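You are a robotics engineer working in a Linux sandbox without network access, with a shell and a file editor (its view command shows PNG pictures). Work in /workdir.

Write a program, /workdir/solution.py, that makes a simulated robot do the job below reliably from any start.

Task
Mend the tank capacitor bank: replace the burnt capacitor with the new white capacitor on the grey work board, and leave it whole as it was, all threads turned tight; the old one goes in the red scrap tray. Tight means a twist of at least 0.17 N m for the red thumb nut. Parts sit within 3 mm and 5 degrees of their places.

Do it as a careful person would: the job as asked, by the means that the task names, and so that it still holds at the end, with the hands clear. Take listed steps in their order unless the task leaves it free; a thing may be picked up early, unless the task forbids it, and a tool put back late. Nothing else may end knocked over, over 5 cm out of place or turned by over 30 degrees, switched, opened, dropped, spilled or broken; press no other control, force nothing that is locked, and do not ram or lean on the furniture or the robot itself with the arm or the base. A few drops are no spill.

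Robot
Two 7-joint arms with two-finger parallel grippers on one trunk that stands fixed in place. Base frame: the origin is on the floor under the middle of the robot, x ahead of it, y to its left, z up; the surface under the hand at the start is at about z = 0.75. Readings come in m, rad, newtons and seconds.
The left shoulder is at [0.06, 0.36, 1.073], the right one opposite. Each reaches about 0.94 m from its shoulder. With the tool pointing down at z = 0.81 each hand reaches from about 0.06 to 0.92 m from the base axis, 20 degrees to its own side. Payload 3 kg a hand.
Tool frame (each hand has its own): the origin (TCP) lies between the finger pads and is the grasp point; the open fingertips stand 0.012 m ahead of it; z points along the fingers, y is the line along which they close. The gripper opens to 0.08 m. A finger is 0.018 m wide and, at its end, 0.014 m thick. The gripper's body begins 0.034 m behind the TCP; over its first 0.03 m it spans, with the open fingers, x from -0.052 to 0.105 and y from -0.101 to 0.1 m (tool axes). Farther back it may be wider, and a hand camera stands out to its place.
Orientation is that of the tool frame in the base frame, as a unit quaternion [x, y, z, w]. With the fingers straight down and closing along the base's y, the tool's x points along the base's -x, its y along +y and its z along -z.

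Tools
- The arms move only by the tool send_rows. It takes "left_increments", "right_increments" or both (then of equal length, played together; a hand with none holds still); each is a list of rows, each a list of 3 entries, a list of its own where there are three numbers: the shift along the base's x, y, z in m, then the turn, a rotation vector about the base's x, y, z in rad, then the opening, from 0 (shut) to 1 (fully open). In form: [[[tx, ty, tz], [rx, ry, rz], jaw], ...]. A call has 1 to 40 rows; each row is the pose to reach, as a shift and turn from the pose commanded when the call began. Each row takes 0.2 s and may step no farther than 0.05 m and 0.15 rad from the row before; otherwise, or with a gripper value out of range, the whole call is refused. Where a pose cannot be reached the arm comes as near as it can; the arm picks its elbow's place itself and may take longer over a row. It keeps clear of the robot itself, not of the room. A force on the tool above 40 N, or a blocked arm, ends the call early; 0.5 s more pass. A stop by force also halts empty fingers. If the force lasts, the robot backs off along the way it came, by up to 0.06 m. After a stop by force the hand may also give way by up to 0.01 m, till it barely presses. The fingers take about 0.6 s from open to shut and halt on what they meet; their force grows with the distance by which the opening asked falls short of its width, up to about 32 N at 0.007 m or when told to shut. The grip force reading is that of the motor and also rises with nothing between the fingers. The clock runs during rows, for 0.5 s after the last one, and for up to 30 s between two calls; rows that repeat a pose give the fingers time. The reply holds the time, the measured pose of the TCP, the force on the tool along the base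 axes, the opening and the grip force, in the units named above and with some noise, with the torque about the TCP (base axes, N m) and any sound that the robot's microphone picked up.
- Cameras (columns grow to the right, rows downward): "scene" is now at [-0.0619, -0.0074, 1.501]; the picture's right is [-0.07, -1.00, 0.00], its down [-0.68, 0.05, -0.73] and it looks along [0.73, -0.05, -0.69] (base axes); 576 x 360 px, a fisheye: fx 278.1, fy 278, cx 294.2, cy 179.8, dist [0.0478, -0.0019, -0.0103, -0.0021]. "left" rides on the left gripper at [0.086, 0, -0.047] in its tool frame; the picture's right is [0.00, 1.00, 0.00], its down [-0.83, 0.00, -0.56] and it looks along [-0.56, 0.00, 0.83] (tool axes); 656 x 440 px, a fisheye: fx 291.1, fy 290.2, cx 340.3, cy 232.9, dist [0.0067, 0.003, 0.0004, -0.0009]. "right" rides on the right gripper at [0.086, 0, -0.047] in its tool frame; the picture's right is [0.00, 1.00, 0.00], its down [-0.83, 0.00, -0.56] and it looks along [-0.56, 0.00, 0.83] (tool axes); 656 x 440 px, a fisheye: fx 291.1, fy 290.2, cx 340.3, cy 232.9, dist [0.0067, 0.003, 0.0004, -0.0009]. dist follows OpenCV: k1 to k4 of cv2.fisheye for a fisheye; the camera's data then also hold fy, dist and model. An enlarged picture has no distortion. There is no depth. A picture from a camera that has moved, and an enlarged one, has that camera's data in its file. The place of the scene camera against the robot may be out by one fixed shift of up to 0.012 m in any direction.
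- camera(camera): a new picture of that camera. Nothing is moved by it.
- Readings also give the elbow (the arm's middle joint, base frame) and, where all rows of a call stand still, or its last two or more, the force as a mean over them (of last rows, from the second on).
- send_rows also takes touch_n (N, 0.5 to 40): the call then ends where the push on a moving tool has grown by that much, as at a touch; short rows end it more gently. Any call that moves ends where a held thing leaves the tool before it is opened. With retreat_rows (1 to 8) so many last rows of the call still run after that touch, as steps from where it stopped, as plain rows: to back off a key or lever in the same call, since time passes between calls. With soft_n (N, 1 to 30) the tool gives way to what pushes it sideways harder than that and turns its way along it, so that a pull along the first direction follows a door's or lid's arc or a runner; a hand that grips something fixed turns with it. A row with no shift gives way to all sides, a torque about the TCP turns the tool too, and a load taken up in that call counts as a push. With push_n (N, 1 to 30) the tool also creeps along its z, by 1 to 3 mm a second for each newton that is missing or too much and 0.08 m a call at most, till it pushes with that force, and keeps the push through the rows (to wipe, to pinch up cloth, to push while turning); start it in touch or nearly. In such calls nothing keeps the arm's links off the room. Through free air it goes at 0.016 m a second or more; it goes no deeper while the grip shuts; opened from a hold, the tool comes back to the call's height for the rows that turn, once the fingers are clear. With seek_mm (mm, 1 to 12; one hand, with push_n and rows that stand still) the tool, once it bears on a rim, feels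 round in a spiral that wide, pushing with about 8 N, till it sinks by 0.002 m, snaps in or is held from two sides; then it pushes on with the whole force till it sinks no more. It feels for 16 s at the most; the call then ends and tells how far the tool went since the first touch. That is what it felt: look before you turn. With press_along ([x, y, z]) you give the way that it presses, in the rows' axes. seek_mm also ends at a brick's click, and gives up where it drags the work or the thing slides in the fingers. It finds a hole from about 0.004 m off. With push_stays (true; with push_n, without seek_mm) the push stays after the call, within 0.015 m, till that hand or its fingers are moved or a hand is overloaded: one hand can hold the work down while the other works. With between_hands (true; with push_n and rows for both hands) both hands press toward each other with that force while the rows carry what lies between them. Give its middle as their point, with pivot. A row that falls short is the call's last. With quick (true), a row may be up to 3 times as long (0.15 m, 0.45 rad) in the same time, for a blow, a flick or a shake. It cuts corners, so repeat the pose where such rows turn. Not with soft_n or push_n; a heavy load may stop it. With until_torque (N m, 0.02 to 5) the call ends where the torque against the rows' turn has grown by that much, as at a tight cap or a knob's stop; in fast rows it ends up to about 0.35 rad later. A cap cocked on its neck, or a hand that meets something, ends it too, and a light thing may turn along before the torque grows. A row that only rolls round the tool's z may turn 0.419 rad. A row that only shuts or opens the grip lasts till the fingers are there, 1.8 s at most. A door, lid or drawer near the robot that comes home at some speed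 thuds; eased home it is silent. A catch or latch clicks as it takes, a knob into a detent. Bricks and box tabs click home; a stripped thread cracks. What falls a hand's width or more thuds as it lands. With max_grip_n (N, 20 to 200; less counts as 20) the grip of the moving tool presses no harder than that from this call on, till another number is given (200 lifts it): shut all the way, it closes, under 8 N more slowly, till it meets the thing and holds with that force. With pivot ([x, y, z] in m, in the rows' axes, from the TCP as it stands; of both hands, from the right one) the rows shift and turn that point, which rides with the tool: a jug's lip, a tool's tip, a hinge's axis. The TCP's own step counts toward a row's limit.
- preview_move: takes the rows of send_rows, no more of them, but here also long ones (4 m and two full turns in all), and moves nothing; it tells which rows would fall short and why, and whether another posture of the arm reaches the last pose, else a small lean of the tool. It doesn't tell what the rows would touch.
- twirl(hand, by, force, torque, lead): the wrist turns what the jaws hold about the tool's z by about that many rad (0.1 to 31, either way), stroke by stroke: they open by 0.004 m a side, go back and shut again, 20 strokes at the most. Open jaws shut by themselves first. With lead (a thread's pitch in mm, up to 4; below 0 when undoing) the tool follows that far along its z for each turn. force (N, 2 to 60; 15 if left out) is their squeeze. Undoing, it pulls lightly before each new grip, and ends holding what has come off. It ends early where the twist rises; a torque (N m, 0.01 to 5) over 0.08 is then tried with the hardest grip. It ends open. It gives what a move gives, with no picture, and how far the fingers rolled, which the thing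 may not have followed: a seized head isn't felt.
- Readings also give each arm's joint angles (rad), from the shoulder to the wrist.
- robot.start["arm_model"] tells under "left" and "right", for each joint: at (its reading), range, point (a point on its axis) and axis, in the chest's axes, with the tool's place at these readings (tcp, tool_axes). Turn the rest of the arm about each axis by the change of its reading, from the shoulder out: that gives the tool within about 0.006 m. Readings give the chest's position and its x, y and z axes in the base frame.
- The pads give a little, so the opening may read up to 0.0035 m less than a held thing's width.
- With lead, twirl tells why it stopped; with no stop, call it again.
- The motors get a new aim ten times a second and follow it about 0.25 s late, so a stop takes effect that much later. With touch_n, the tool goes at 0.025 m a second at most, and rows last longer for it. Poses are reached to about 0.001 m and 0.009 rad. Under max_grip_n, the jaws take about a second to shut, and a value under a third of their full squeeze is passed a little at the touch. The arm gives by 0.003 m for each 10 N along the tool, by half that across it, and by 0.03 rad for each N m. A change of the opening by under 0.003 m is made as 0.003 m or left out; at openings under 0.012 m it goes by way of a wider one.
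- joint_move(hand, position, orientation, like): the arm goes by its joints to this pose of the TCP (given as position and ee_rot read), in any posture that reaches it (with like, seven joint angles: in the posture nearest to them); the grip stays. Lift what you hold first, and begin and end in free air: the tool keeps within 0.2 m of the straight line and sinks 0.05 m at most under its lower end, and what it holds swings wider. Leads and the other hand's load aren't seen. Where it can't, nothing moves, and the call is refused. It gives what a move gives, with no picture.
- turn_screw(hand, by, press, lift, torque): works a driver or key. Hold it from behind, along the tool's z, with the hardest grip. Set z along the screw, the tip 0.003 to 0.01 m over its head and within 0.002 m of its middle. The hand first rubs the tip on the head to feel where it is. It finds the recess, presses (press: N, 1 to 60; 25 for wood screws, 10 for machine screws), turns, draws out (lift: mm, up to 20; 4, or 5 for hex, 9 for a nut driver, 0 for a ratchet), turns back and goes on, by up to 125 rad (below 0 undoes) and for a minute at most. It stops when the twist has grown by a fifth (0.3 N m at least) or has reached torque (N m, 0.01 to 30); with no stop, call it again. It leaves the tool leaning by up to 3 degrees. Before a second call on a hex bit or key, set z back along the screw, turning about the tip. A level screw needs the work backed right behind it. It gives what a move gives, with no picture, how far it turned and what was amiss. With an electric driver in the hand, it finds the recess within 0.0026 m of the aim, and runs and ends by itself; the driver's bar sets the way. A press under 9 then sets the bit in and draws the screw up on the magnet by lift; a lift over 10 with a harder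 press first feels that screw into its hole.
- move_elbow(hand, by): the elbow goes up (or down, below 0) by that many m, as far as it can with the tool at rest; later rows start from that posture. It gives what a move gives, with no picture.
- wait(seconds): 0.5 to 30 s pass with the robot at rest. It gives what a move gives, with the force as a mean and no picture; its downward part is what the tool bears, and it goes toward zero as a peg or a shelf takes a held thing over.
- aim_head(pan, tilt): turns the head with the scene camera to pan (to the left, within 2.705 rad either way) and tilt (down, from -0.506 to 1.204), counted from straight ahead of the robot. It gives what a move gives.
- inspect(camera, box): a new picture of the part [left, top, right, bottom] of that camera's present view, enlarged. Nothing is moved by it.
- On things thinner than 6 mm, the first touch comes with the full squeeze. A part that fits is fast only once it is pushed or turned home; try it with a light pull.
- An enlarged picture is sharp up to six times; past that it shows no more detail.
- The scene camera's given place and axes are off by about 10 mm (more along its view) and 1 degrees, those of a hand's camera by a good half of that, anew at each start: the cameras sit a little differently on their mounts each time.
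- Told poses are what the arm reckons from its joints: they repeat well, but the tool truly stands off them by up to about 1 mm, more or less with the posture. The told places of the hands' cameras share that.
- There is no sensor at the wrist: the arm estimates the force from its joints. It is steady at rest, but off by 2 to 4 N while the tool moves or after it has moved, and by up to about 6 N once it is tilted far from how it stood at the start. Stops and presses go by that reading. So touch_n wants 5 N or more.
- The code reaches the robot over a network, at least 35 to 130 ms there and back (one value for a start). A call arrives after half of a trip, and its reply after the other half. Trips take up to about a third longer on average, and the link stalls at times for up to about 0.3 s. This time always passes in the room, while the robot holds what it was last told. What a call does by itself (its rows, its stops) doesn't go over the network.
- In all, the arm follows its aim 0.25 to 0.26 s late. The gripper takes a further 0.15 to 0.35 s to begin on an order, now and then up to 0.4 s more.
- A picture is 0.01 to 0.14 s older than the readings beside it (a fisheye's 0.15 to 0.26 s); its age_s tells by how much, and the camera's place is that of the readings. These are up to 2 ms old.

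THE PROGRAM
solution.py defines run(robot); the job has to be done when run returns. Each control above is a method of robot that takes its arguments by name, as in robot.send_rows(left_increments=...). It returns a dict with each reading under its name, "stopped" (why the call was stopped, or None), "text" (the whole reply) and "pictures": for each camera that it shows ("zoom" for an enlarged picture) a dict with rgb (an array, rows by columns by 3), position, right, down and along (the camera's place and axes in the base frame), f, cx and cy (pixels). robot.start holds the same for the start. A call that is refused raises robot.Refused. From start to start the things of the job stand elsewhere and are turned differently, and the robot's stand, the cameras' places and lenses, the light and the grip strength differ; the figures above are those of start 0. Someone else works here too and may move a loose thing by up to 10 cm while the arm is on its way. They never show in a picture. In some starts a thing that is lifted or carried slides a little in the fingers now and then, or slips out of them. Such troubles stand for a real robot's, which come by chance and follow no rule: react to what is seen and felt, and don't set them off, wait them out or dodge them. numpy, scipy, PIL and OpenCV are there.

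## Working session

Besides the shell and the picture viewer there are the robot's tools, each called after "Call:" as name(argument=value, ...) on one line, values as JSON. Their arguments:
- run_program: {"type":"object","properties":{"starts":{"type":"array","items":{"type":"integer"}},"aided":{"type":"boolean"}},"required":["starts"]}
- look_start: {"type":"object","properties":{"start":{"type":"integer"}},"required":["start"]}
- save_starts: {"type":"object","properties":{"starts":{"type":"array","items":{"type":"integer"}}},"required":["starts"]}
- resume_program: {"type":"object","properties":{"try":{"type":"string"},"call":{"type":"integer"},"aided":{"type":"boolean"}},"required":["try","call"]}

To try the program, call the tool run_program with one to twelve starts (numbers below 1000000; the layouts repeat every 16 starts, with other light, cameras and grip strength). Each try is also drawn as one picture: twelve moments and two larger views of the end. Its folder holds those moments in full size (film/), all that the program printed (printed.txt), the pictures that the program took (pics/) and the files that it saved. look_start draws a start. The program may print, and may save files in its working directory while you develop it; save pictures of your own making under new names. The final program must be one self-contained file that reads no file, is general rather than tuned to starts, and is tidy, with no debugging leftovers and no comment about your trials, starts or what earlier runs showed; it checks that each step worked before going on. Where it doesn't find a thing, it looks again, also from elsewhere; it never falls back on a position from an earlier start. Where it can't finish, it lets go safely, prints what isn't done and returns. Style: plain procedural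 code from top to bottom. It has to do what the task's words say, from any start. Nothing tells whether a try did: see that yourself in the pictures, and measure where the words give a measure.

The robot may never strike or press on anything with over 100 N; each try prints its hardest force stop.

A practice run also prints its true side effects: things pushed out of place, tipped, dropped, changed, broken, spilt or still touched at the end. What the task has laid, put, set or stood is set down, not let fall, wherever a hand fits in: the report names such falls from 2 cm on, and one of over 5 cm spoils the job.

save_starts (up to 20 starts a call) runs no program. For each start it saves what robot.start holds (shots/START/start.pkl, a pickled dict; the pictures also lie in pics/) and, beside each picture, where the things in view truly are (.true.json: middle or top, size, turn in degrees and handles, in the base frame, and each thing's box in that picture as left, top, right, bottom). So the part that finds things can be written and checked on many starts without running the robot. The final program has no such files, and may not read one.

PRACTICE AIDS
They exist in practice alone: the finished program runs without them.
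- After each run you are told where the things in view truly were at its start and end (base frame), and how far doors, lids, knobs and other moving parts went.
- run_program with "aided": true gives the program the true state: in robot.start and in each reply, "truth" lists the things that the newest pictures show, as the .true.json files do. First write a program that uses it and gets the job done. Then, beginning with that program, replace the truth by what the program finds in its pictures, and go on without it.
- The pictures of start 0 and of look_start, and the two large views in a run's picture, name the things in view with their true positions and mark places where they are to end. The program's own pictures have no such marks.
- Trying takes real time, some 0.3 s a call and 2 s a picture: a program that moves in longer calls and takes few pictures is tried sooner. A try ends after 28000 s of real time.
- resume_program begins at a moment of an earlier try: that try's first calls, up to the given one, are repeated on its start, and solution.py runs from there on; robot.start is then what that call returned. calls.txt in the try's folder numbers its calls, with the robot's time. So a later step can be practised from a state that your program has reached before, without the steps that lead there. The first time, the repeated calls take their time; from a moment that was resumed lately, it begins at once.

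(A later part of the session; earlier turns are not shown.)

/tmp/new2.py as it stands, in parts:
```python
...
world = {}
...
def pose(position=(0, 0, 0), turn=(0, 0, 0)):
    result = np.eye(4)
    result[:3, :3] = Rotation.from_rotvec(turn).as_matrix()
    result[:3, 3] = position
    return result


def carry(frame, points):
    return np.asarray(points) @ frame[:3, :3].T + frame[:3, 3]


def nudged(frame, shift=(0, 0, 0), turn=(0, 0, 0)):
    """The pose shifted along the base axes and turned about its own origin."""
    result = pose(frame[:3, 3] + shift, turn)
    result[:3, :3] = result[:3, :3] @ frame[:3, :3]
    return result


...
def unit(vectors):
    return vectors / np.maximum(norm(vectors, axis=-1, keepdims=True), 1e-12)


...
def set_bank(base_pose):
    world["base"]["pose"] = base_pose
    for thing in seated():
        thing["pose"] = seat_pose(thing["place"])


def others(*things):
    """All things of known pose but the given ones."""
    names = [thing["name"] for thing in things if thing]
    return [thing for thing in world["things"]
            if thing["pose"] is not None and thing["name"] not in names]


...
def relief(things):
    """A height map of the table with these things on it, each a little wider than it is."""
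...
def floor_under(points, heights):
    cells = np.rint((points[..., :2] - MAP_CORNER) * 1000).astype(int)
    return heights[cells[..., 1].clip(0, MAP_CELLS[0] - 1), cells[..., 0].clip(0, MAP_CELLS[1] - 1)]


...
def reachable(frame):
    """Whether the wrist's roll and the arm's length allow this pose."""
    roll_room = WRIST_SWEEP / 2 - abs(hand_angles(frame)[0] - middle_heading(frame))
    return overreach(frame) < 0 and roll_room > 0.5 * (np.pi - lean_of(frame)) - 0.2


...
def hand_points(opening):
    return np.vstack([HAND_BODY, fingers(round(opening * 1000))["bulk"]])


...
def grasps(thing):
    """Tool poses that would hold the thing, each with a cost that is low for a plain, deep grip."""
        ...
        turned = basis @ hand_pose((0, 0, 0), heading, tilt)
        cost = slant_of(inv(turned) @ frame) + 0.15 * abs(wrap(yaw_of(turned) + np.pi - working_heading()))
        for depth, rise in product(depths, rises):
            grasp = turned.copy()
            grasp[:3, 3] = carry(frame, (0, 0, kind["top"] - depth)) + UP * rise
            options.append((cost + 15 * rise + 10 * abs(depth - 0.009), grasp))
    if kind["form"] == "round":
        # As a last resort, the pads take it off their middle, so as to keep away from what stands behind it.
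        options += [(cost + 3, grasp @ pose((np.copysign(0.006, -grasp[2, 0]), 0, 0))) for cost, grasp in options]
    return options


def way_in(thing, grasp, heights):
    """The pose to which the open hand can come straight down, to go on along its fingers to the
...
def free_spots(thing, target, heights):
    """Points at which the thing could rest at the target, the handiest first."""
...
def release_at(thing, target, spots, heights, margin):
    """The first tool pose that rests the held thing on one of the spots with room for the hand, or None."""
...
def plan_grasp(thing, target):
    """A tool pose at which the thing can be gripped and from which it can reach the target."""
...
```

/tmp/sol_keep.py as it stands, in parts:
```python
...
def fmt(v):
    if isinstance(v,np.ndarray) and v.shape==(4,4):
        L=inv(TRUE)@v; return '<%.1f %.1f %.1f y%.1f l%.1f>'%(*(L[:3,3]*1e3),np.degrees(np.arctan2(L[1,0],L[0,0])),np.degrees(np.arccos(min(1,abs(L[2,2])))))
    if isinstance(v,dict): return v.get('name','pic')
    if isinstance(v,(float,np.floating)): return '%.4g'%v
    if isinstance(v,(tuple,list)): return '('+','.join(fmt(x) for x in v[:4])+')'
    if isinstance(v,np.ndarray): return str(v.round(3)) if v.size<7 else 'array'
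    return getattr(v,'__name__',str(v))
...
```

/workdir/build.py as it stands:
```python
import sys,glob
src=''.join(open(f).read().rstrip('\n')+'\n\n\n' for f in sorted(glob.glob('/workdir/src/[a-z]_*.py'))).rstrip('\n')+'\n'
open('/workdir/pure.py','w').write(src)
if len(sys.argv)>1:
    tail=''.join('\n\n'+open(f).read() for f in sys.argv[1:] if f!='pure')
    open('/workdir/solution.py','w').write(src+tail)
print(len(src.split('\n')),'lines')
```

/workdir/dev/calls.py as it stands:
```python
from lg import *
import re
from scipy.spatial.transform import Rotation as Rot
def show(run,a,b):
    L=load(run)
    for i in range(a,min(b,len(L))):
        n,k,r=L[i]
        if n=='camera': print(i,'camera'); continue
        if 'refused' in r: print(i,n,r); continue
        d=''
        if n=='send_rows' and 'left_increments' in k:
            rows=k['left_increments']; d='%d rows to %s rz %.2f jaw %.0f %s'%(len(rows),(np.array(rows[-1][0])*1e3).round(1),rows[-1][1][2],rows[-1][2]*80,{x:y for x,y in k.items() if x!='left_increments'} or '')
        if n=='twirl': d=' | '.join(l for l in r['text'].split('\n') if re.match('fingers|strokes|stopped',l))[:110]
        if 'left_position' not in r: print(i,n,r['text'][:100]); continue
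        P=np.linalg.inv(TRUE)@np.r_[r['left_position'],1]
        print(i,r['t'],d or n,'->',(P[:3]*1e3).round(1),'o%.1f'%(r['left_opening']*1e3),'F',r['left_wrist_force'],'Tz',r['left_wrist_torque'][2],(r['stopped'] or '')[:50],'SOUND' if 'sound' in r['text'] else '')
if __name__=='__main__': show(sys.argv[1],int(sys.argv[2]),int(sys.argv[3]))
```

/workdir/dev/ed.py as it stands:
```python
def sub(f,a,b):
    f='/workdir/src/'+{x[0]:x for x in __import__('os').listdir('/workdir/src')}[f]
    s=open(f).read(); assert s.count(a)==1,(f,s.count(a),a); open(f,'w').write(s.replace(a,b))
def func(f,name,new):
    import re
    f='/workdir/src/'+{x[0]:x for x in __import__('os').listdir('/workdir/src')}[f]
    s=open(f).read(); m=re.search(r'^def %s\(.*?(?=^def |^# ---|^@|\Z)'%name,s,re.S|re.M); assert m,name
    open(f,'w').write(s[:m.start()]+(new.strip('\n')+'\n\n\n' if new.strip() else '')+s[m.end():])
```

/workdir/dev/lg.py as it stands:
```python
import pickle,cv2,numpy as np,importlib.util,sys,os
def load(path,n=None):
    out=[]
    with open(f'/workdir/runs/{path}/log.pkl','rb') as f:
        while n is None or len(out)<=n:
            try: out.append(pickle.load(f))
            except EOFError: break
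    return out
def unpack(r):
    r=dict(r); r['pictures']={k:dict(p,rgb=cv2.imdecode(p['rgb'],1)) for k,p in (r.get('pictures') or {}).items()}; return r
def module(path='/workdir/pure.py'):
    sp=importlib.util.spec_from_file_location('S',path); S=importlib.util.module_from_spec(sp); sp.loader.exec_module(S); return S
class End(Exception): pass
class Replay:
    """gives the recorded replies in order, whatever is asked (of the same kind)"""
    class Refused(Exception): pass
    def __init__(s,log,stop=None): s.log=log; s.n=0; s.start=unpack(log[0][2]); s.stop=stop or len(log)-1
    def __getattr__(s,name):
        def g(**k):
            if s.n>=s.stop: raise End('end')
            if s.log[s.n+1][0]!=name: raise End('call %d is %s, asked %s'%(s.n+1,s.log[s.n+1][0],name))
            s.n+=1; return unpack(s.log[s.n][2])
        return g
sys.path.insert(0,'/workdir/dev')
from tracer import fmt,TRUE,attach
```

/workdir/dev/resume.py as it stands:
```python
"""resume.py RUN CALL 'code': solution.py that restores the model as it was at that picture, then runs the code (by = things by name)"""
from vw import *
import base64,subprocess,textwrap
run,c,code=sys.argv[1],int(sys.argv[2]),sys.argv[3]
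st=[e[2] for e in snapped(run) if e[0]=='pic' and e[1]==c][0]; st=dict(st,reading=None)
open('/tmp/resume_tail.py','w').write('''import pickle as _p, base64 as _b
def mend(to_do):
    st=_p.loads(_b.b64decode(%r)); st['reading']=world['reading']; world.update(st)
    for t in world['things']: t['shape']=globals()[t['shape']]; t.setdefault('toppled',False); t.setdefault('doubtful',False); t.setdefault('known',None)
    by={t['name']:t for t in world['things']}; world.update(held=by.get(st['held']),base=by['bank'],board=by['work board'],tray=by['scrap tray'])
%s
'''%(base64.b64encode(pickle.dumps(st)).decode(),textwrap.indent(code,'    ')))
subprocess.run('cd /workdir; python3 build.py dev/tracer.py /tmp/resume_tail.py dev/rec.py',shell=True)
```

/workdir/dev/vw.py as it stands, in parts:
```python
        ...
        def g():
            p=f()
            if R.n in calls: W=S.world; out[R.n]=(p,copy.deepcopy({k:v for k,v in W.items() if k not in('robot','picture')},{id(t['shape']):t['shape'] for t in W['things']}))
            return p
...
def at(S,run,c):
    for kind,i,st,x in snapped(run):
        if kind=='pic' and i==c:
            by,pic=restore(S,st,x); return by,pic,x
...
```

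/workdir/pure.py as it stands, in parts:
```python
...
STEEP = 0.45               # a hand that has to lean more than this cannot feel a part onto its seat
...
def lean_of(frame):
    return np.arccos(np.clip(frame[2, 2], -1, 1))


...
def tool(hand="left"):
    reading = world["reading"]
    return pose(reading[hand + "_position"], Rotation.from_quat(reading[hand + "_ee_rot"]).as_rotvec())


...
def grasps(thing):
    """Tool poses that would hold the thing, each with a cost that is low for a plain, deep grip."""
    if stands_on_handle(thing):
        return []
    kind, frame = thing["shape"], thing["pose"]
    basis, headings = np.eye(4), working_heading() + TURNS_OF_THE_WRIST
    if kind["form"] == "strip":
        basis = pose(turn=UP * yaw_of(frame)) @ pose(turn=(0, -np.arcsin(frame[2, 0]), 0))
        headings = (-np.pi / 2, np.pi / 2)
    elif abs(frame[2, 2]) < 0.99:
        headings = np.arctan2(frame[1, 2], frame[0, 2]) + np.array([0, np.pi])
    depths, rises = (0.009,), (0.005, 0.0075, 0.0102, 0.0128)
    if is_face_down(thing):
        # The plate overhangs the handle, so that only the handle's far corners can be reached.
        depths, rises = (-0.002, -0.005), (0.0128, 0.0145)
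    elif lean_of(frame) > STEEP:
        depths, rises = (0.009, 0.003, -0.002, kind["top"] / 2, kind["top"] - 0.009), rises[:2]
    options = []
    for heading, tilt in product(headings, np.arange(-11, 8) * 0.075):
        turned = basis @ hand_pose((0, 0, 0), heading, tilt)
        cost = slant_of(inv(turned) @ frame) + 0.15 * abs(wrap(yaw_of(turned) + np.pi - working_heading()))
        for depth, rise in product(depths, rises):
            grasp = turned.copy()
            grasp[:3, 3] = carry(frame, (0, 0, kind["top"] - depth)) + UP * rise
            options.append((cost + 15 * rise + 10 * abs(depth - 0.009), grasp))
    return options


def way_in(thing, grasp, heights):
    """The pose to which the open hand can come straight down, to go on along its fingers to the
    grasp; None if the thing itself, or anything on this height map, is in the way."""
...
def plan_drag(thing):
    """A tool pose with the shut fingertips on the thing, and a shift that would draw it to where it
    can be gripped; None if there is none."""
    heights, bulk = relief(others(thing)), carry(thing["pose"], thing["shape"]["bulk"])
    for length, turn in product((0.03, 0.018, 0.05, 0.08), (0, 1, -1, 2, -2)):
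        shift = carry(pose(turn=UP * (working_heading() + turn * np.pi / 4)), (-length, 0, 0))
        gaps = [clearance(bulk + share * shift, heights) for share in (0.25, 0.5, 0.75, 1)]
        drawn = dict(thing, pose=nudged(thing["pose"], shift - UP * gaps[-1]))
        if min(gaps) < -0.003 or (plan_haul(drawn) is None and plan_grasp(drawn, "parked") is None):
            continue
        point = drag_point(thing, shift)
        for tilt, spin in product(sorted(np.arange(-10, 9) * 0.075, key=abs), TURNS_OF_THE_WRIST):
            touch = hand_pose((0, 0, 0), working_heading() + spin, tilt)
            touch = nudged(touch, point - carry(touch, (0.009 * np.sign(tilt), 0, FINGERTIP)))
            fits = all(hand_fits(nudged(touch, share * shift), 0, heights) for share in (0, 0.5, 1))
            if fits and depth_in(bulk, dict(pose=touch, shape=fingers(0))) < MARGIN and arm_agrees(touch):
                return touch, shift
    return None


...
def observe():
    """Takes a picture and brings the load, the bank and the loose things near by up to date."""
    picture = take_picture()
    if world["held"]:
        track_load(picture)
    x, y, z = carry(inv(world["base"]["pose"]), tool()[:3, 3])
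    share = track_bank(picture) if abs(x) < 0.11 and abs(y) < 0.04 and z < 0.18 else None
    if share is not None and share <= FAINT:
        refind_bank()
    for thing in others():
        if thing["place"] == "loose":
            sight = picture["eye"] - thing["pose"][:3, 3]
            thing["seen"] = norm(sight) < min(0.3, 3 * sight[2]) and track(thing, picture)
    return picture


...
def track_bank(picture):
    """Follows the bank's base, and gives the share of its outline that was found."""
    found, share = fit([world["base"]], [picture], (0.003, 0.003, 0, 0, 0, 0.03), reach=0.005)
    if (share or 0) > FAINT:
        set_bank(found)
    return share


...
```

```bash
cd /workdir/dev; python3 - <<'EOF'
s=open('/tmp/new2.py').read()
old='''grasp @ pose((np.copysign(0.006, -grasp[2, 0]), 0, 0)))'''
assert old in s
open('/tmp/new3.py','w').write(s.replace(old,'''nudged(grasp, -0.006 * unit(grasp[:3, 2] * (1, 1, 0))))'''))
EOF
(timeout 550 python3 t122.py /tmp/new3.py "nut 1" 30 > /tmp/e.txt & timeout 550 python3 t122.py /tmp/new3.py "sleeve 2" 30 > /tmp/f.txt; wait); paste /tmp/c.txt /tmp/e.txt | grep -v "grasp.*grasp" | cut -c1-120; tail -qn1 /tmp/e.txt /tmp/f.txt
```

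```text
-0.100 0.059 lying -73 haul 1.1s 1s	-0.100 0.059 lying -73 haul 0.9s 1s
0.040 0.030 lying 134 NONE 1.1s 14s	0.040 0.030 lying 134 NONE 1.0s 14s
0.012 0.035 lying 41 drag 0.7s 10s	0.012 0.035 lying 41 drag 0.5s 7s
-0.022 0.034 lying 147 drag 0.9s 11s	-0.022 0.034 lying 147 drag 0.5s 8s
0.089 0.053 up drag 2.5s 10s	0.089 0.053 up grasp 1.6s 2s
-0.017 0.054 up drag 2.2s 5s	-0.017 0.054 up grasp 1.6s 2s
0.033 0.032 up NONE 2.4s 35s	0.033 0.032 up grasp 2.0s 2s
0.075 0.058 lying -131 drag 0.5s 1s	0.075 0.058 lying -131 drag 0.5s 1s
0.079 0.035 lying -83 drag 0.5s 2s	0.079 0.035 lying -83 drag 0.7s 3s
0.002 0.032 up NONE 2.8s 27s	0.002 0.032 up grasp 1.9s 2s
-0.094 0.053 lying -30 drag 0.5s 1s	-0.094 0.053 lying -30 drag 0.9s 1s
{'grasp': 23, 'haul': 1, 'NONE': 1, 'drag': 5}
{'grasp': 23, 'drag': 6, 'haul': 1}
```

```bash
cd /workdir; cat > /tmp/e.py <<'EOF'
exec(open('/workdir/dev/ed.py').read())
sub('d','''            options.append((cost + 15 * rise + 10 * abs(depth - 0.009), grasp))
''','''            options.append((cost + 15 * rise + 10 * abs(depth - 0.009), grasp))
    if kind["form"] == "round":
        # As a last resort, the pads take it off their middle, to keep clear of what stands behind it.
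        options += [(cost + 3, nudged(grasp, -0.006 * unit(grasp[:3, 2] * (1, 1, 0))))
                    for cost, grasp in options]
''')
sub('d','np.arange(-11, 8) * 0.075','np.arange(-11, 10) * 0.075')
sub('d','np.arange(-10, 9) * 0.075','np.arange(-10, 10) * 0.075')
EOF
python3 /tmp/e.py; python3 build.py; awk 'length>110' pure.py; diff pure.py /tmp/new3.py; cd dev; grep -n "^26[45] " ../runs/049_start1/calls.txt;  python3 resume.py 049_start1 265 'g=by["sleeve 2"]; g["pose"]=world["board"]["pose"]@pose((0.07,0.022,0.014)); g["place"]="held"
find(g)
transfer(g,g["seat"])'
```

```text
1666 lines
785,787c785,786
<         # As a last resort, the pads take it off their middle, to keep clear of what stands behind it.
<         options += [(cost + 3, nudged(grasp, -0.006 * unit(grasp[:3, 2] * (1, 1, 0))))
<                     for cost, grasp in options]
---
>         # As a last resort, the pads take it off their middle, so as to keep away from what stands behind it.
>         options += [(cost + 3, nudged(grasp, -0.006 * unit(grasp[:3, 2] * (1, 1, 0)))) for cost, grasp in options]
264:264 536.5 s send_rows
265:265 536.5 s camera
1666 lines
```

Call:
resume_program(try="049_start1", call=265)

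```text
start 1: the program ran to its end; ended at 1035 s after 264 calls; force stops 0; side effects: none; picture: runs/051_start1/film.png
truly, at the start (base frame, m): white capacitor middle [0.802, 0.095, 0.796], turned -135.0 degrees; white capacitor middle [0.776, 0.069, 0.796], turned -135.0 degrees; white capacitor middle [0.83, 0.013, 0.782], turned -85.0 degrees; white capacitor middle [0.725, 0.018, 0.796], turned -135.0 degrees; copper bus bar middle [0.764, 0.057, 0.824], turned -135.0 degrees; blue spacer sleeve middle [0.823, 0.116, 0.828], turned -135.0 degrees; blue spacer sleeve middle [0.704, -0.003, 0.828], turned -135.0 degrees; yellow guard middle [0.764, 0.057, 0.846], turned -135.0 degrees; red thumb nut middle [0.823, 0.116, 0.847], turned -135.0 degrees; red thumb nut middle [0.704, -0.003, 0.847], turned -135.0 degrees; burnt capacitor middle [0.751, 0.044, 0.796], turned -135.0 degrees; red scrap tray top [0.559, -0.099, 0.76], turned -135.0 degrees; red scrap tray middle [0.559, -0.099, 0.77], turned -135.0 degrees; tank bank leaflet middle [0.83, -0.187, 0.883], turned -136.0 degrees; capacitor bank base middle [0.764, 0.057, 0.806], turned -135.0 degrees; grey work board middle [0.764, 0.057, 0.758], turned -135.0 degrees
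truly, at the end (base frame, m): white capacitor middle [0.803, 0.096, 0.796], turned -135.0 degrees; white capacitor middle [0.778, 0.07, 0.796], turned -135.0 degrees; white capacitor middle [0.751, 0.045, 0.796], turned -155.0 degrees; white capacitor middle [0.727, 0.02, 0.796], turned -135.0 degrees; copper bus bar middle [0.766, 0.057, 0.824], turned -135.0 degrees; blue spacer sleeve middle [0.798, 0.122, 0.779], turned -166.0 degrees; blue spacer sleeve middle [0.685, 0.091, 0.765], turned -135.0 degrees; yellow guard middle [0.653, 0.169, 0.759], turned -135.0 degrees; red thumb nut middle [0.776, 0.182, 0.762], turned 53.0 degrees; red thumb nut middle [0.639, 0.046, 0.762], turned 156.0 degrees; burnt capacitor middle [0.56, -0.099, 0.786], turned -76.0 degrees; red scrap tray top [0.559, -0.099, 0.76], turned -135.0 degrees; capacitor bank base middle [0.765, 0.057, 0.806], turned -135.0 degrees; grey work board middle [0.764, 0.057, 0.758], turned -135.0 degrees; supply lead plug middle [0.98, 0.031, 0.753], turned -135.0 degrees; tank bank leaflet middle [0.83, -0.187, 0.883], turned -136.0 degrees
Looking for the sleeve 2 again: there was no room for the fingers round it.
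Looking for the sleeve 2 again: there was no room for the fingers round it.
Looking for the sleeve 2 again: there was no room for the fingers round it.
Looking for the sleeve 2 again: there was no room for the fingers round it.
Looking for the sleeve 2 again: there was no room for the fingers round it.
Looking for the sleeve 2 again: there was no room for the fingers round it.
Looking for the sleeve 2 again: there was no room for the fingers round it.
Looking for the sleeve 2 again: there was no room for the fingers round it.
Looking for the sleeve 2 again: there was no room for the fingers round it.
Looking for the sleeve 2 again: there was no room for the fingers round it.
Stopped: the sleeve 2 does not go where it belongs. Not done: taking the bank apart, putting the burnt capacitor in the tray, fitting the new capacitor, putting the bank together, tightening the nuts.
t 1035.4 cpu 345
```

```bash
cd /workdir/dev; python3 calls.py 051_start1 0 30 | grep preview | cut -c1-200 | sort | uniq -c | sort -rn | head -4; cat > t121.py <<'EOF'
from vw import *
S=module(); S.arm_agrees=lambda f:True
by,pic,x=at(S,'049_start1',265); g=by['sleeve 2']; B=S.world['board']['pose']; g.update(pose=B@S.pose((0.0713,0.022,0.0136)),place='loose',toppled=False)
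print('plan',S.plan_grasp(g,'parked') is not None)
H=S.relief(S.others(g)); W=S.relief(S.others(g)+[g]); best=[]
for c,gr in S.grasps(g):
    if not S.reachable(gr): continue
    P=np.vstack([S.carry(gr,S.hand_points(w)) for w in (0.018,0.03)]); d=P[:,2]-S.floor_under(P,H); best.append((d.min(),(d<S.MARGIN).sum(),c,gr,P[d<S.MARGIN]))
for cl,n,c,gr,P in sorted(best,key=lambda b:b[1])[:8]: print('%.1f'%(cl*1e3),n,'%.2f'%c,fmt(gr),'way',S.way_in(g,gr,W) is not None,np.round(S.carry(S.inv(B),P[:3])*1e3).tolist(),np.round(S.carry(S.inv(gr),P[:3])*1e3).tolist())
EOF
timeout 200 python3 t121.py
```

```text
      1 9 preview_move every row is in reach
      1 8 preview_move every row is in reach
      1 7 preview_move every row is in reach
      1 24 preview_move every row is in reach
plan True
1.5 0 3.71 <71.7 28.4 30.1 y90.1 l34.4> way True [] []
4.2 0 3.75 <71.7 28.4 32.8 y90.1 l34.4> way True [] []
6.8 0 3.79 <71.7 28.4 35.4 y90.1 l34.4> way True [] []
-15.8 2 3.41 <71.7 28.4 30.1 y90.1 l17.2> way True [[85.0, -1.0, 83.0], [85.0, -1.0, 83.0]] [[-44.0, 14.0, -42.0], [-44.0, 14.0, -42.0]]
-13.1 2 3.45 <71.7 28.4 32.8 y90.1 l17.2> way True [[85.0, -1.0, 86.0], [85.0, -1.0, 86.0]] [[-44.0, 14.0, -42.0], [-44.0, 14.0, -42.0]]
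-10.5 2 3.49 <71.7 28.4 35.4 y90.1 l17.2> way True [[85.0, -1.0, 88.0], [85.0, -1.0, 88.0]] [[-44.0, 14.0, -42.0], [-44.0, 14.0, -42.0]]
-5.0 2 3.64 <71.7 28.4 30.1 y90.1 l30.1> way True [[85.0, 1.0, 94.0], [85.0, 1.0, 94.0]] [[-55.0, 14.0, -42.0], [-55.0, 14.0, -42.0]]
-2.3 2 3.68 <71.7 28.4 32.8 y90.1 l30.1> way True [[85.0, 1.0, 97.0], [85.0, 1.0, 97.0]] [[-55.0, 14.0, -42.0], [-55.0, 14.0, -42.0]]
```

```bash
cd /workdir; head -22 runs/051_start1/trace.txt | cut -c1-150; cd dev; python3 calls.py 051_start1 0 28 | cut -c1-130 | grep -v "every row"
```

```text
 536.5 0 > find sleeve 2
 540.2 2    track_bank = 1 <1.5 0.1 -0.0 y-0.1 l0.0> 1
 540.2 2    search sleeve 2 (pic) = (<71.2 21.8 13.6 y-6.3 l0.0>,1) 
 542.4 4    track_bank = 1 <1.6 0.2 -0.0 y-0.1 l0.0> 1
 546.1 6    track_bank = 1 <2.0 -0.3 -0.0 y-0.3 l0.0> 1
 546.1 6    search sleeve 2 (pic,pic) 0.06 = (<71.2 21.9 13.6 y-10.6 l0.0>,1) 
 546.1 6    search sleeve 2 (pic,pic) 0.06 = (<71.3 22.1 14.1 y-15.2 l0.8>,1) 
 546.1 6    examine sleeve 2 <71.2 21.8 13.6 y-6.3 l0.0> = True <71.2 21.9 13.6 y-10.6 l0.0> loose
 546.1 6 > transfer sleeve 2 (0.084,0.063)
 546.1 6    aim plan_grasp sleeve 2 (0.084,0.063) 0.05 = None 
 546.1 6    aim plan_grasp sleeve 2 parked 0.05 = None 
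 546.1 6 > make_room sleeve 2
 582.6 27 > find sleeve 2
 588.3 29    track_bank = 0.9845 <1.6 0.0 -0.0 y-0.2 l0.0> 0.9845
 588.3 29    search sleeve 2 (pic) = (<71.2 21.7 13.6 y-8.8 l0.0>,1) 
 590.4 31    track_bank = 1 <1.6 0.0 -0.0 y-0.0 l0.0> 1
 594.2 33    track_bank = 1 <1.8 -0.2 -0.0 y-0.3 l0.0> 1
 594.2 33    search sleeve 2 (pic,pic) 0.06 = (<71.2 22.0 13.6 y-11.0 l0.0>,1) 
 594.2 33    search sleeve 2 (pic,pic) 0.06 = (<71.4 22.2 14.5 y-12.6 l0.8>,1) 
 594.2 33    examine sleeve 2 <71.2 21.7 13.6 y-8.8 l0.0> = True <71.2 22.0 13.6 y-11.0 l0.0> loose
 594.2 33    aim plan_grasp sleeve 2 (0.084,0.063) 0.05 = None 
 594.2 33    aim plan_grasp sleeve 2 parked 0.05 = None 
0 536.5 start -> [ 71.7  21.4 124. ] o30.0 F [-0.1, 0.0, -0.8] Tz -0.17  
1 540.2 15 rows to [-1.6 -0.2 40. ] rz 1.57 jaw 30  -> [ 70.5  22.4 163.4] o30.0 F [1.3, 0.7, -0.5] Tz -0.13  
2 camera
3 542.4 4 rows to [  0.9   0.  -39.4] rz 0.00 jaw 30  -> [ 70.4  21.8 124.5] o30.0 F [1.0, 0.3, 0.0] Tz -0.02  
4 camera
5 546.1 15 rows to [ 0.5  0.5 -0.5] rz -1.57 jaw 30  -> [ 71.3  21.1 123.8] o30.0 F [0.9, 1.2, 0.7] Tz 0.13  
6 camera
25 581.4 1 rows to [0. 0. 0.] rz 0.00 jaw 30  -> [ 71.5  21.1 123.8] o30.0 F [0.9, 1.0, 0.5] Tz 0.12  
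26 582.6 3 rows to [ 0.  0. 30.] rz 0.00 jaw 30  -> [ 71.5  21.7 154.3] o30.0 F [1.6, 0.4, -1.5] Tz -0.02  
27 584.7 wait -> [ 71.5  21.7 154.1] o30.0 F [1.6, 0.3, -1.5] Tz -0.01  
```

```bash
cd /workdir; cat > /tmp/e.py <<'EOF'
exec(open('/workdir/dev/ed.py').read())
sub('d','''        # As a last resort, the pads take it off their middle, to keep clear of what stands behind it.
        options += [(cost + 3, nudged(grasp, -0.006 * unit(grasp[:3, 2] * (1, 1, 0))))
                    for cost, grasp in options]
''','''        # As a last resort, leaning fingers reach only to its middle, and so keep off what stands behind it.
        options += [(cost + 3, nudged(grasp, grasp[:3, 2] * (-0.014, -0.014, 0))) for cost, grasp in options]
''')
EOF
python3 /tmp/e.py; python3 build.py; awk 'length>110' pure.py; cd dev; (timeout 550 python3 t122.py /workdir/pure.py "nut 1" 30 > /tmp/g.txt & timeout 550 python3 t122.py /workdir/pure.py "sleeve 2" 30 > /tmp/h.txt; wait); paste /tmp/e.txt /tmp/g.txt | grep -v "grasp.*grasp" | cut -c1-120; tail -qn1 /tmp/g.txt /tmp/h.txt; python3 resume.py 049_start1 265 'g=by["sleeve 2"]; g["pose"]=world["board"]["pose"]@pose((0.07,0.022,0.014)); g["place"]="held"
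find(g)
transfer(g,g["seat"])'
```

```text
1665 lines
-0.100 0.059 lying -73 haul 0.9s 1s	-0.100 0.059 lying -73 haul 0.5s 1s
0.040 0.030 lying 134 NONE 1.0s 14s	0.040 0.030 lying 134 NONE 0.5s 12s
0.012 0.035 lying 41 drag 0.5s 7s	0.012 0.035 lying 41 drag 0.5s 7s
-0.022 0.034 lying 147 drag 0.5s 8s	-0.022 0.034 lying 147 drag 0.7s 11s
0.075 0.058 lying -131 drag 0.5s 1s	0.075 0.058 lying -131 drag 0.5s 1s
0.079 0.035 lying -83 drag 0.7s 3s	0.079 0.035 lying -83 drag 0.5s 2s
-0.094 0.053 lying -30 drag 0.9s 1s	-0.094 0.053 lying -30 drag 0.6s 1s
{'grasp': 23, 'haul': 1, 'NONE': 1, 'drag': 5}
{'grasp': 23, 'drag': 6, 'haul': 1}
1665 lines
```

Call:
resume_program(try="049_start1", call=265)

```text
start 1: the program ran to its end; ended at 981 s after 204 calls; force stops 0; side effects: none; picture: runs/052_start1/film.png
truly, at the start (base frame, m): white capacitor middle [0.802, 0.095, 0.796], turned -135.0 degrees; white capacitor middle [0.776, 0.069, 0.796], turned -135.0 degrees; white capacitor middle [0.83, 0.013, 0.782], turned -85.0 degrees; white capacitor middle [0.725, 0.018, 0.796], turned -135.0 degrees; copper bus bar middle [0.764, 0.057, 0.824], turned -135.0 degrees; blue spacer sleeve middle [0.823, 0.116, 0.828], turned -135.0 degrees; blue spacer sleeve middle [0.704, -0.003, 0.828], turned -135.0 degrees; yellow guard middle [0.764, 0.057, 0.846], turned -135.0 degrees; red thumb nut middle [0.823, 0.116, 0.847], turned -135.0 degrees; red thumb nut middle [0.704, -0.003, 0.847], turned -135.0 degrees; burnt capacitor middle [0.751, 0.044, 0.796], turned -135.0 degrees; red scrap tray top [0.559, -0.099, 0.76], turned -135.0 degrees; red scrap tray middle [0.559, -0.099, 0.77], turned -135.0 degrees; tank bank leaflet middle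 [0.83, -0.187, 0.883], turned -136.0 degrees; capacitor bank base middle [0.764, 0.057, 0.806], turned -135.0 degrees; grey work board middle [0.764, 0.057, 0.758], turned -135.0 degrees
truly, at the end (base frame, m): white capacitor middle [0.803, 0.096, 0.796], turned -135.0 degrees; white capacitor middle [0.778, 0.07, 0.796], turned -135.0 degrees; white capacitor middle [0.751, 0.045, 0.796], turned -155.0 degrees; white capacitor middle [0.727, 0.02, 0.796], turned -135.0 degrees; copper bus bar middle [0.766, 0.057, 0.824], turned -135.0 degrees; blue spacer sleeve middle [0.798, 0.122, 0.779], turned -166.0 degrees; blue spacer sleeve middle [0.685, 0.091, 0.765], turned -135.0 degrees; yellow guard middle [0.653, 0.169, 0.759], turned -135.0 degrees; red thumb nut middle [0.776, 0.182, 0.762], turned 53.0 degrees; red thumb nut middle [0.639, 0.046, 0.762], turned 156.0 degrees; burnt capacitor middle [0.56, -0.099, 0.786], turned -76.0 degrees; red scrap tray top [0.559, -0.099, 0.76], turned -135.0 degrees; capacitor bank base middle [0.765, 0.057, 0.806], turned -135.0 degrees; grey work board middle [0.764, 0.057, 0.758], turned -135.0 degrees; supply lead plug middle [0.98, 0.031, 0.753], turned -135.0 degrees; tank bank leaflet middle [0.83, -0.187, 0.883], turned -136.0 degrees
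Looking for the sleeve 2 again: there was no room for the fingers round it.
Looking for the sleeve 2 again: there was no room for the fingers round it.
Looking for the sleeve 2 again: there was no room for the fingers round it.
Looking for the sleeve 2 again: there was no room for the fingers round it.
Looking for the sleeve 2 again: there was no room for the fingers round it.
Looking for the sleeve 2 again: there was no room for the fingers round it.
Looking for the sleeve 2 again: there was no room for the fingers round it.
Looking for the sleeve 2 again: there was no room for the fingers round it.
Looking for the sleeve 2 again: there was no room for the fingers round it.
Looking for the sleeve 2 again: there was no room for the fingers round it.
Stopped: the sleeve 2 does not go where it belongs. Not done: taking the bank apart, putting the burnt capacitor in the tray, fitting the new capacitor, putting the bank together, tightening the nuts.
t 980.5 cpu 253
```

```bash
cd /workdir/dev; sed -n 9,12p ../runs/052_start1/trace.txt | cut -c1-120; cat > t121.py <<'EOF'
from vw import *
S=module(); S.arm_agrees=lambda f:True
by,pic,x=at(S,'049_start1',265); g=by['sleeve 2']; B=S.world['board']['pose']
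print([(t['name'],fmt(t['pose'])) for t in S.world['things'] if t['place']=='loose' and t['pose'] is not None])
for dx in (-0.0006,0,0.0006):
  for by_ in (0,0.0006):
    S.set_bank(B@S.pose((0.0018+by_,0,0)))
    g.update(pose=B@S.pose((0.0712+dx,0.0219,0.0136)),place='loose',toppled=False)
    H=S.relief(S.others(g)); W=S.relief(S.others(g)+[g]); best=[]
    for c,gr in S.grasps(g):
        if not S.reachable(gr): continue
        P=np.vstack([S.carry(gr,S.hand_points(w)) for w in (0.018,0.03)]); d=P[:,2]-S.floor_under(P,H); best.append((d.min(),(d<S.MARGIN).sum(),c,gr,P[d<S.MARGIN]))
    print(dx,by_,'plan',S.plan_grasp(g,'parked') is not None)
    for cl,n,c,gr,P in sorted(best,key=lambda b:b[1])[:3]:
        r=S.release_at(dict(g,grip=S.inv(gr)@g['pose']),'parked',S.free_spots(g,'parked',H),H,S.MARGIN)
        print('   %.1f'%(cl*1e3),n,fmt(gr),'way',S.way_in(g,gr,W) is not None,'rel',r is not None,np.round(S.carry(S.inv(B),P[:1])*1e3).tolist(),np.round(S.carry(S.inv(gr),P[:1])*1e3).tolist())
EOF
timeout 300 python3 t121.py
```

```text
 546.2 6 > transfer sleeve 2 (0.084,0.063)
 546.2 6    aim plan_grasp sleeve 2 (0.084,0.063) 0.05 = None 
 560.4 11    track_bank = 0.8985 <1.4 2.4 -0.0 y-0.1 l0.0> 0.8985
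 560.4 11    aim plan_grasp sleeve 2 parked 0.05 = None 
[('sleeve 1', '<-31.4 79.7 -0.0 y-0.3 l0.0>'), ('guard', '<1.0 156.2 -6.0 y-0.0 l0.0>'), ('nut 1', '<-95.5 80.3 0.0 y-76.6 l0.0>'), ('nut 2', '<96.8 79.8 0.0 y-178.6 l0.0>'), ('scrap tray', '<-253.7 34.4 -0.0 y0.0 l0.0>')]
-0.0006 0 plan True
   1.5 0 <71.0 30.2 30.1 y90.1 l34.4> way True rel True [] []
   4.2 0 <71.0 30.2 32.8 y90.1 l34.4> way True rel True [] []
   6.8 0 <71.0 30.2 35.4 y90.1 l34.4> way True rel True [] []
-0.0006 0.0006 plan True
   1.5 0 <71.0 30.2 30.1 y90.1 l34.4> way True rel True [] []
   4.2 0 <71.0 30.2 32.8 y90.1 l34.4> way True rel True [] []
   6.8 0 <71.0 30.2 35.4 y90.1 l34.4> way True rel True [] []
0 0 plan True
   1.5 0 <71.6 30.2 30.1 y90.1 l34.4> way True rel True [] []
   4.2 0 <71.6 30.2 32.8 y90.1 l34.4> way True rel True [] []
   6.8 0 <71.6 30.2 35.4 y90.1 l34.4> way True rel True [] []
0 0.0006 plan True
   1.5 0 <71.6 30.2 30.1 y90.1 l34.4> way True rel True [] []
   4.2 0 <71.6 30.2 32.8 y90.1 l34.4> way True rel True [] []
   6.8 0 <71.6 30.2 35.4 y90.1 l34.4> way True rel True [] []
0.0006 0 plan True
   1.5 0 <72.2 30.2 30.1 y90.1 l34.4> way True rel True [] []
   4.2 0 <72.2 30.2 32.8 y90.1 l34.4> way True rel True [] []
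   6.8 0 <72.2 30.2 35.4 y90.1 l34.4> way True rel True [] []
0.0006 0.0006 plan True
   1.5 0 <72.2 30.2 30.1 y90.1 l34.4> way True rel True [] []
   4.2 0 <72.2 30.2 32.8 y90.1 l34.4> way True rel True [] []
   6.8 0 <72.2 30.2 35.4 y90.1 l34.4> way True rel True [] []
```

```bash
cd /workdir; cat > /tmp/e.py <<'EOF'
exec(open('/workdir/dev/ed.py').read())
sub('e','''    share = track_bank(picture) if abs(x) < 0.11 and abs(y) < 0.04 and z < 0.18 else None
''','''    over_bank = abs(x) < 0.11 and abs(y) < 0.04 and z < 0.18 and lean_of(tool()) > np.pi - STEEP
    share = track_bank(picture) if over_bank else None
''')
EOF
python3 /tmp/e.py; python3 build.py; awk 'length>110' pure.py; cd dev; python3 resume.py 049_start1 265 'g=by["sleeve 2"]; g["pose"]=world["board"]["pose"]@pose((0.07,0.022,0.014)); g["place"]="held"
find(g)
transfer(g,g["seat"])'
```

```text
1666 lines
1666 lines
```

Call:
resume_program(try="049_start1", call=265)

```text
start 1: the program ran to its end; ended at 625 s after 53 calls; force stops 0; side effects: none; picture: runs/053_start1/film.png
truly, at the start (base frame, m): white capacitor middle [0.802, 0.095, 0.796], turned -135.0 degrees; white capacitor middle [0.776, 0.069, 0.796], turned -135.0 degrees; white capacitor middle [0.83, 0.013, 0.782], turned -85.0 degrees; white capacitor middle [0.725, 0.018, 0.796], turned -135.0 degrees; copper bus bar middle [0.764, 0.057, 0.824], turned -135.0 degrees; blue spacer sleeve middle [0.823, 0.116, 0.828], turned -135.0 degrees; blue spacer sleeve middle [0.704, -0.003, 0.828], turned -135.0 degrees; yellow guard middle [0.764, 0.057, 0.846], turned -135.0 degrees; red thumb nut middle [0.823, 0.116, 0.847], turned -135.0 degrees; red thumb nut middle [0.704, -0.003, 0.847], turned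 -135.0 degrees; burnt capacitor middle [0.751, 0.044, 0.796], turned -135.0 degrees; red scrap tray top [0.559, -0.099, 0.76], turned -135.0 degrees; red scrap tray middle [0.559, -0.099, 0.77], turned -135.0 degrees; tank bank leaflet middle [0.83, -0.187, 0.883], turned -136.0 degrees; capacitor bank base middle [0.764, 0.057, 0.806], turned -135.0 degrees; grey work board middle [0.764, 0.057, 0.758], turned -135.0 degrees
truly, at the end (base frame, m): white capacitor middle [0.803, 0.096, 0.796], turned -135.0 degrees; white capacitor middle [0.778, 0.07, 0.796], turned -135.0 degrees; white capacitor middle [0.751, 0.045, 0.796], turned -155.0 degrees; white capacitor middle [0.727, 0.02, 0.796], turned -135.0 degrees; copper bus bar middle [0.765, 0.058, 0.824], turned -135.0 degrees; blue spacer sleeve middle [0.824, 0.117, 0.828], turned 150.0 degrees; blue spacer sleeve middle [0.685, 0.091, 0.765], turned -135.0 degrees; yellow guard middle [0.653, 0.169, 0.759], turned -135.0 degrees; red thumb nut middle [0.776, 0.182, 0.762], turned 53.0 degrees; red thumb nut middle [0.639, 0.046, 0.762], turned 156.0 degrees; burnt capacitor middle [0.56, -0.099, 0.786], turned -76.0 degrees; red scrap tray top [0.559, -0.099, 0.76], turned -135.0 degrees; capacitor bank base middle [0.765, 0.057, 0.806], turned -135.0 degrees; grey work board middle [0.764, 0.057, 0.758], turned -135.0 degrees; supply lead plug middle [0.98, 0.031, 0.753], turned -135.0 degrees; tank bank leaflet middle [0.83, -0.187, 0.883], turned -136.0 degrees
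The bank is mended.
t 625.0 cpu 22
```

```bash
cd /workdir; python3 build.py pure; cmp solution.py pure.py && md5sum solution.py; cp solution.py dev/final_054.py; rm -rf dev/src_054; cp -r src dev/src_054
```

```text
1666 lines
9bdb36bc75bebfbacf991ae759adec31  solution.py
```

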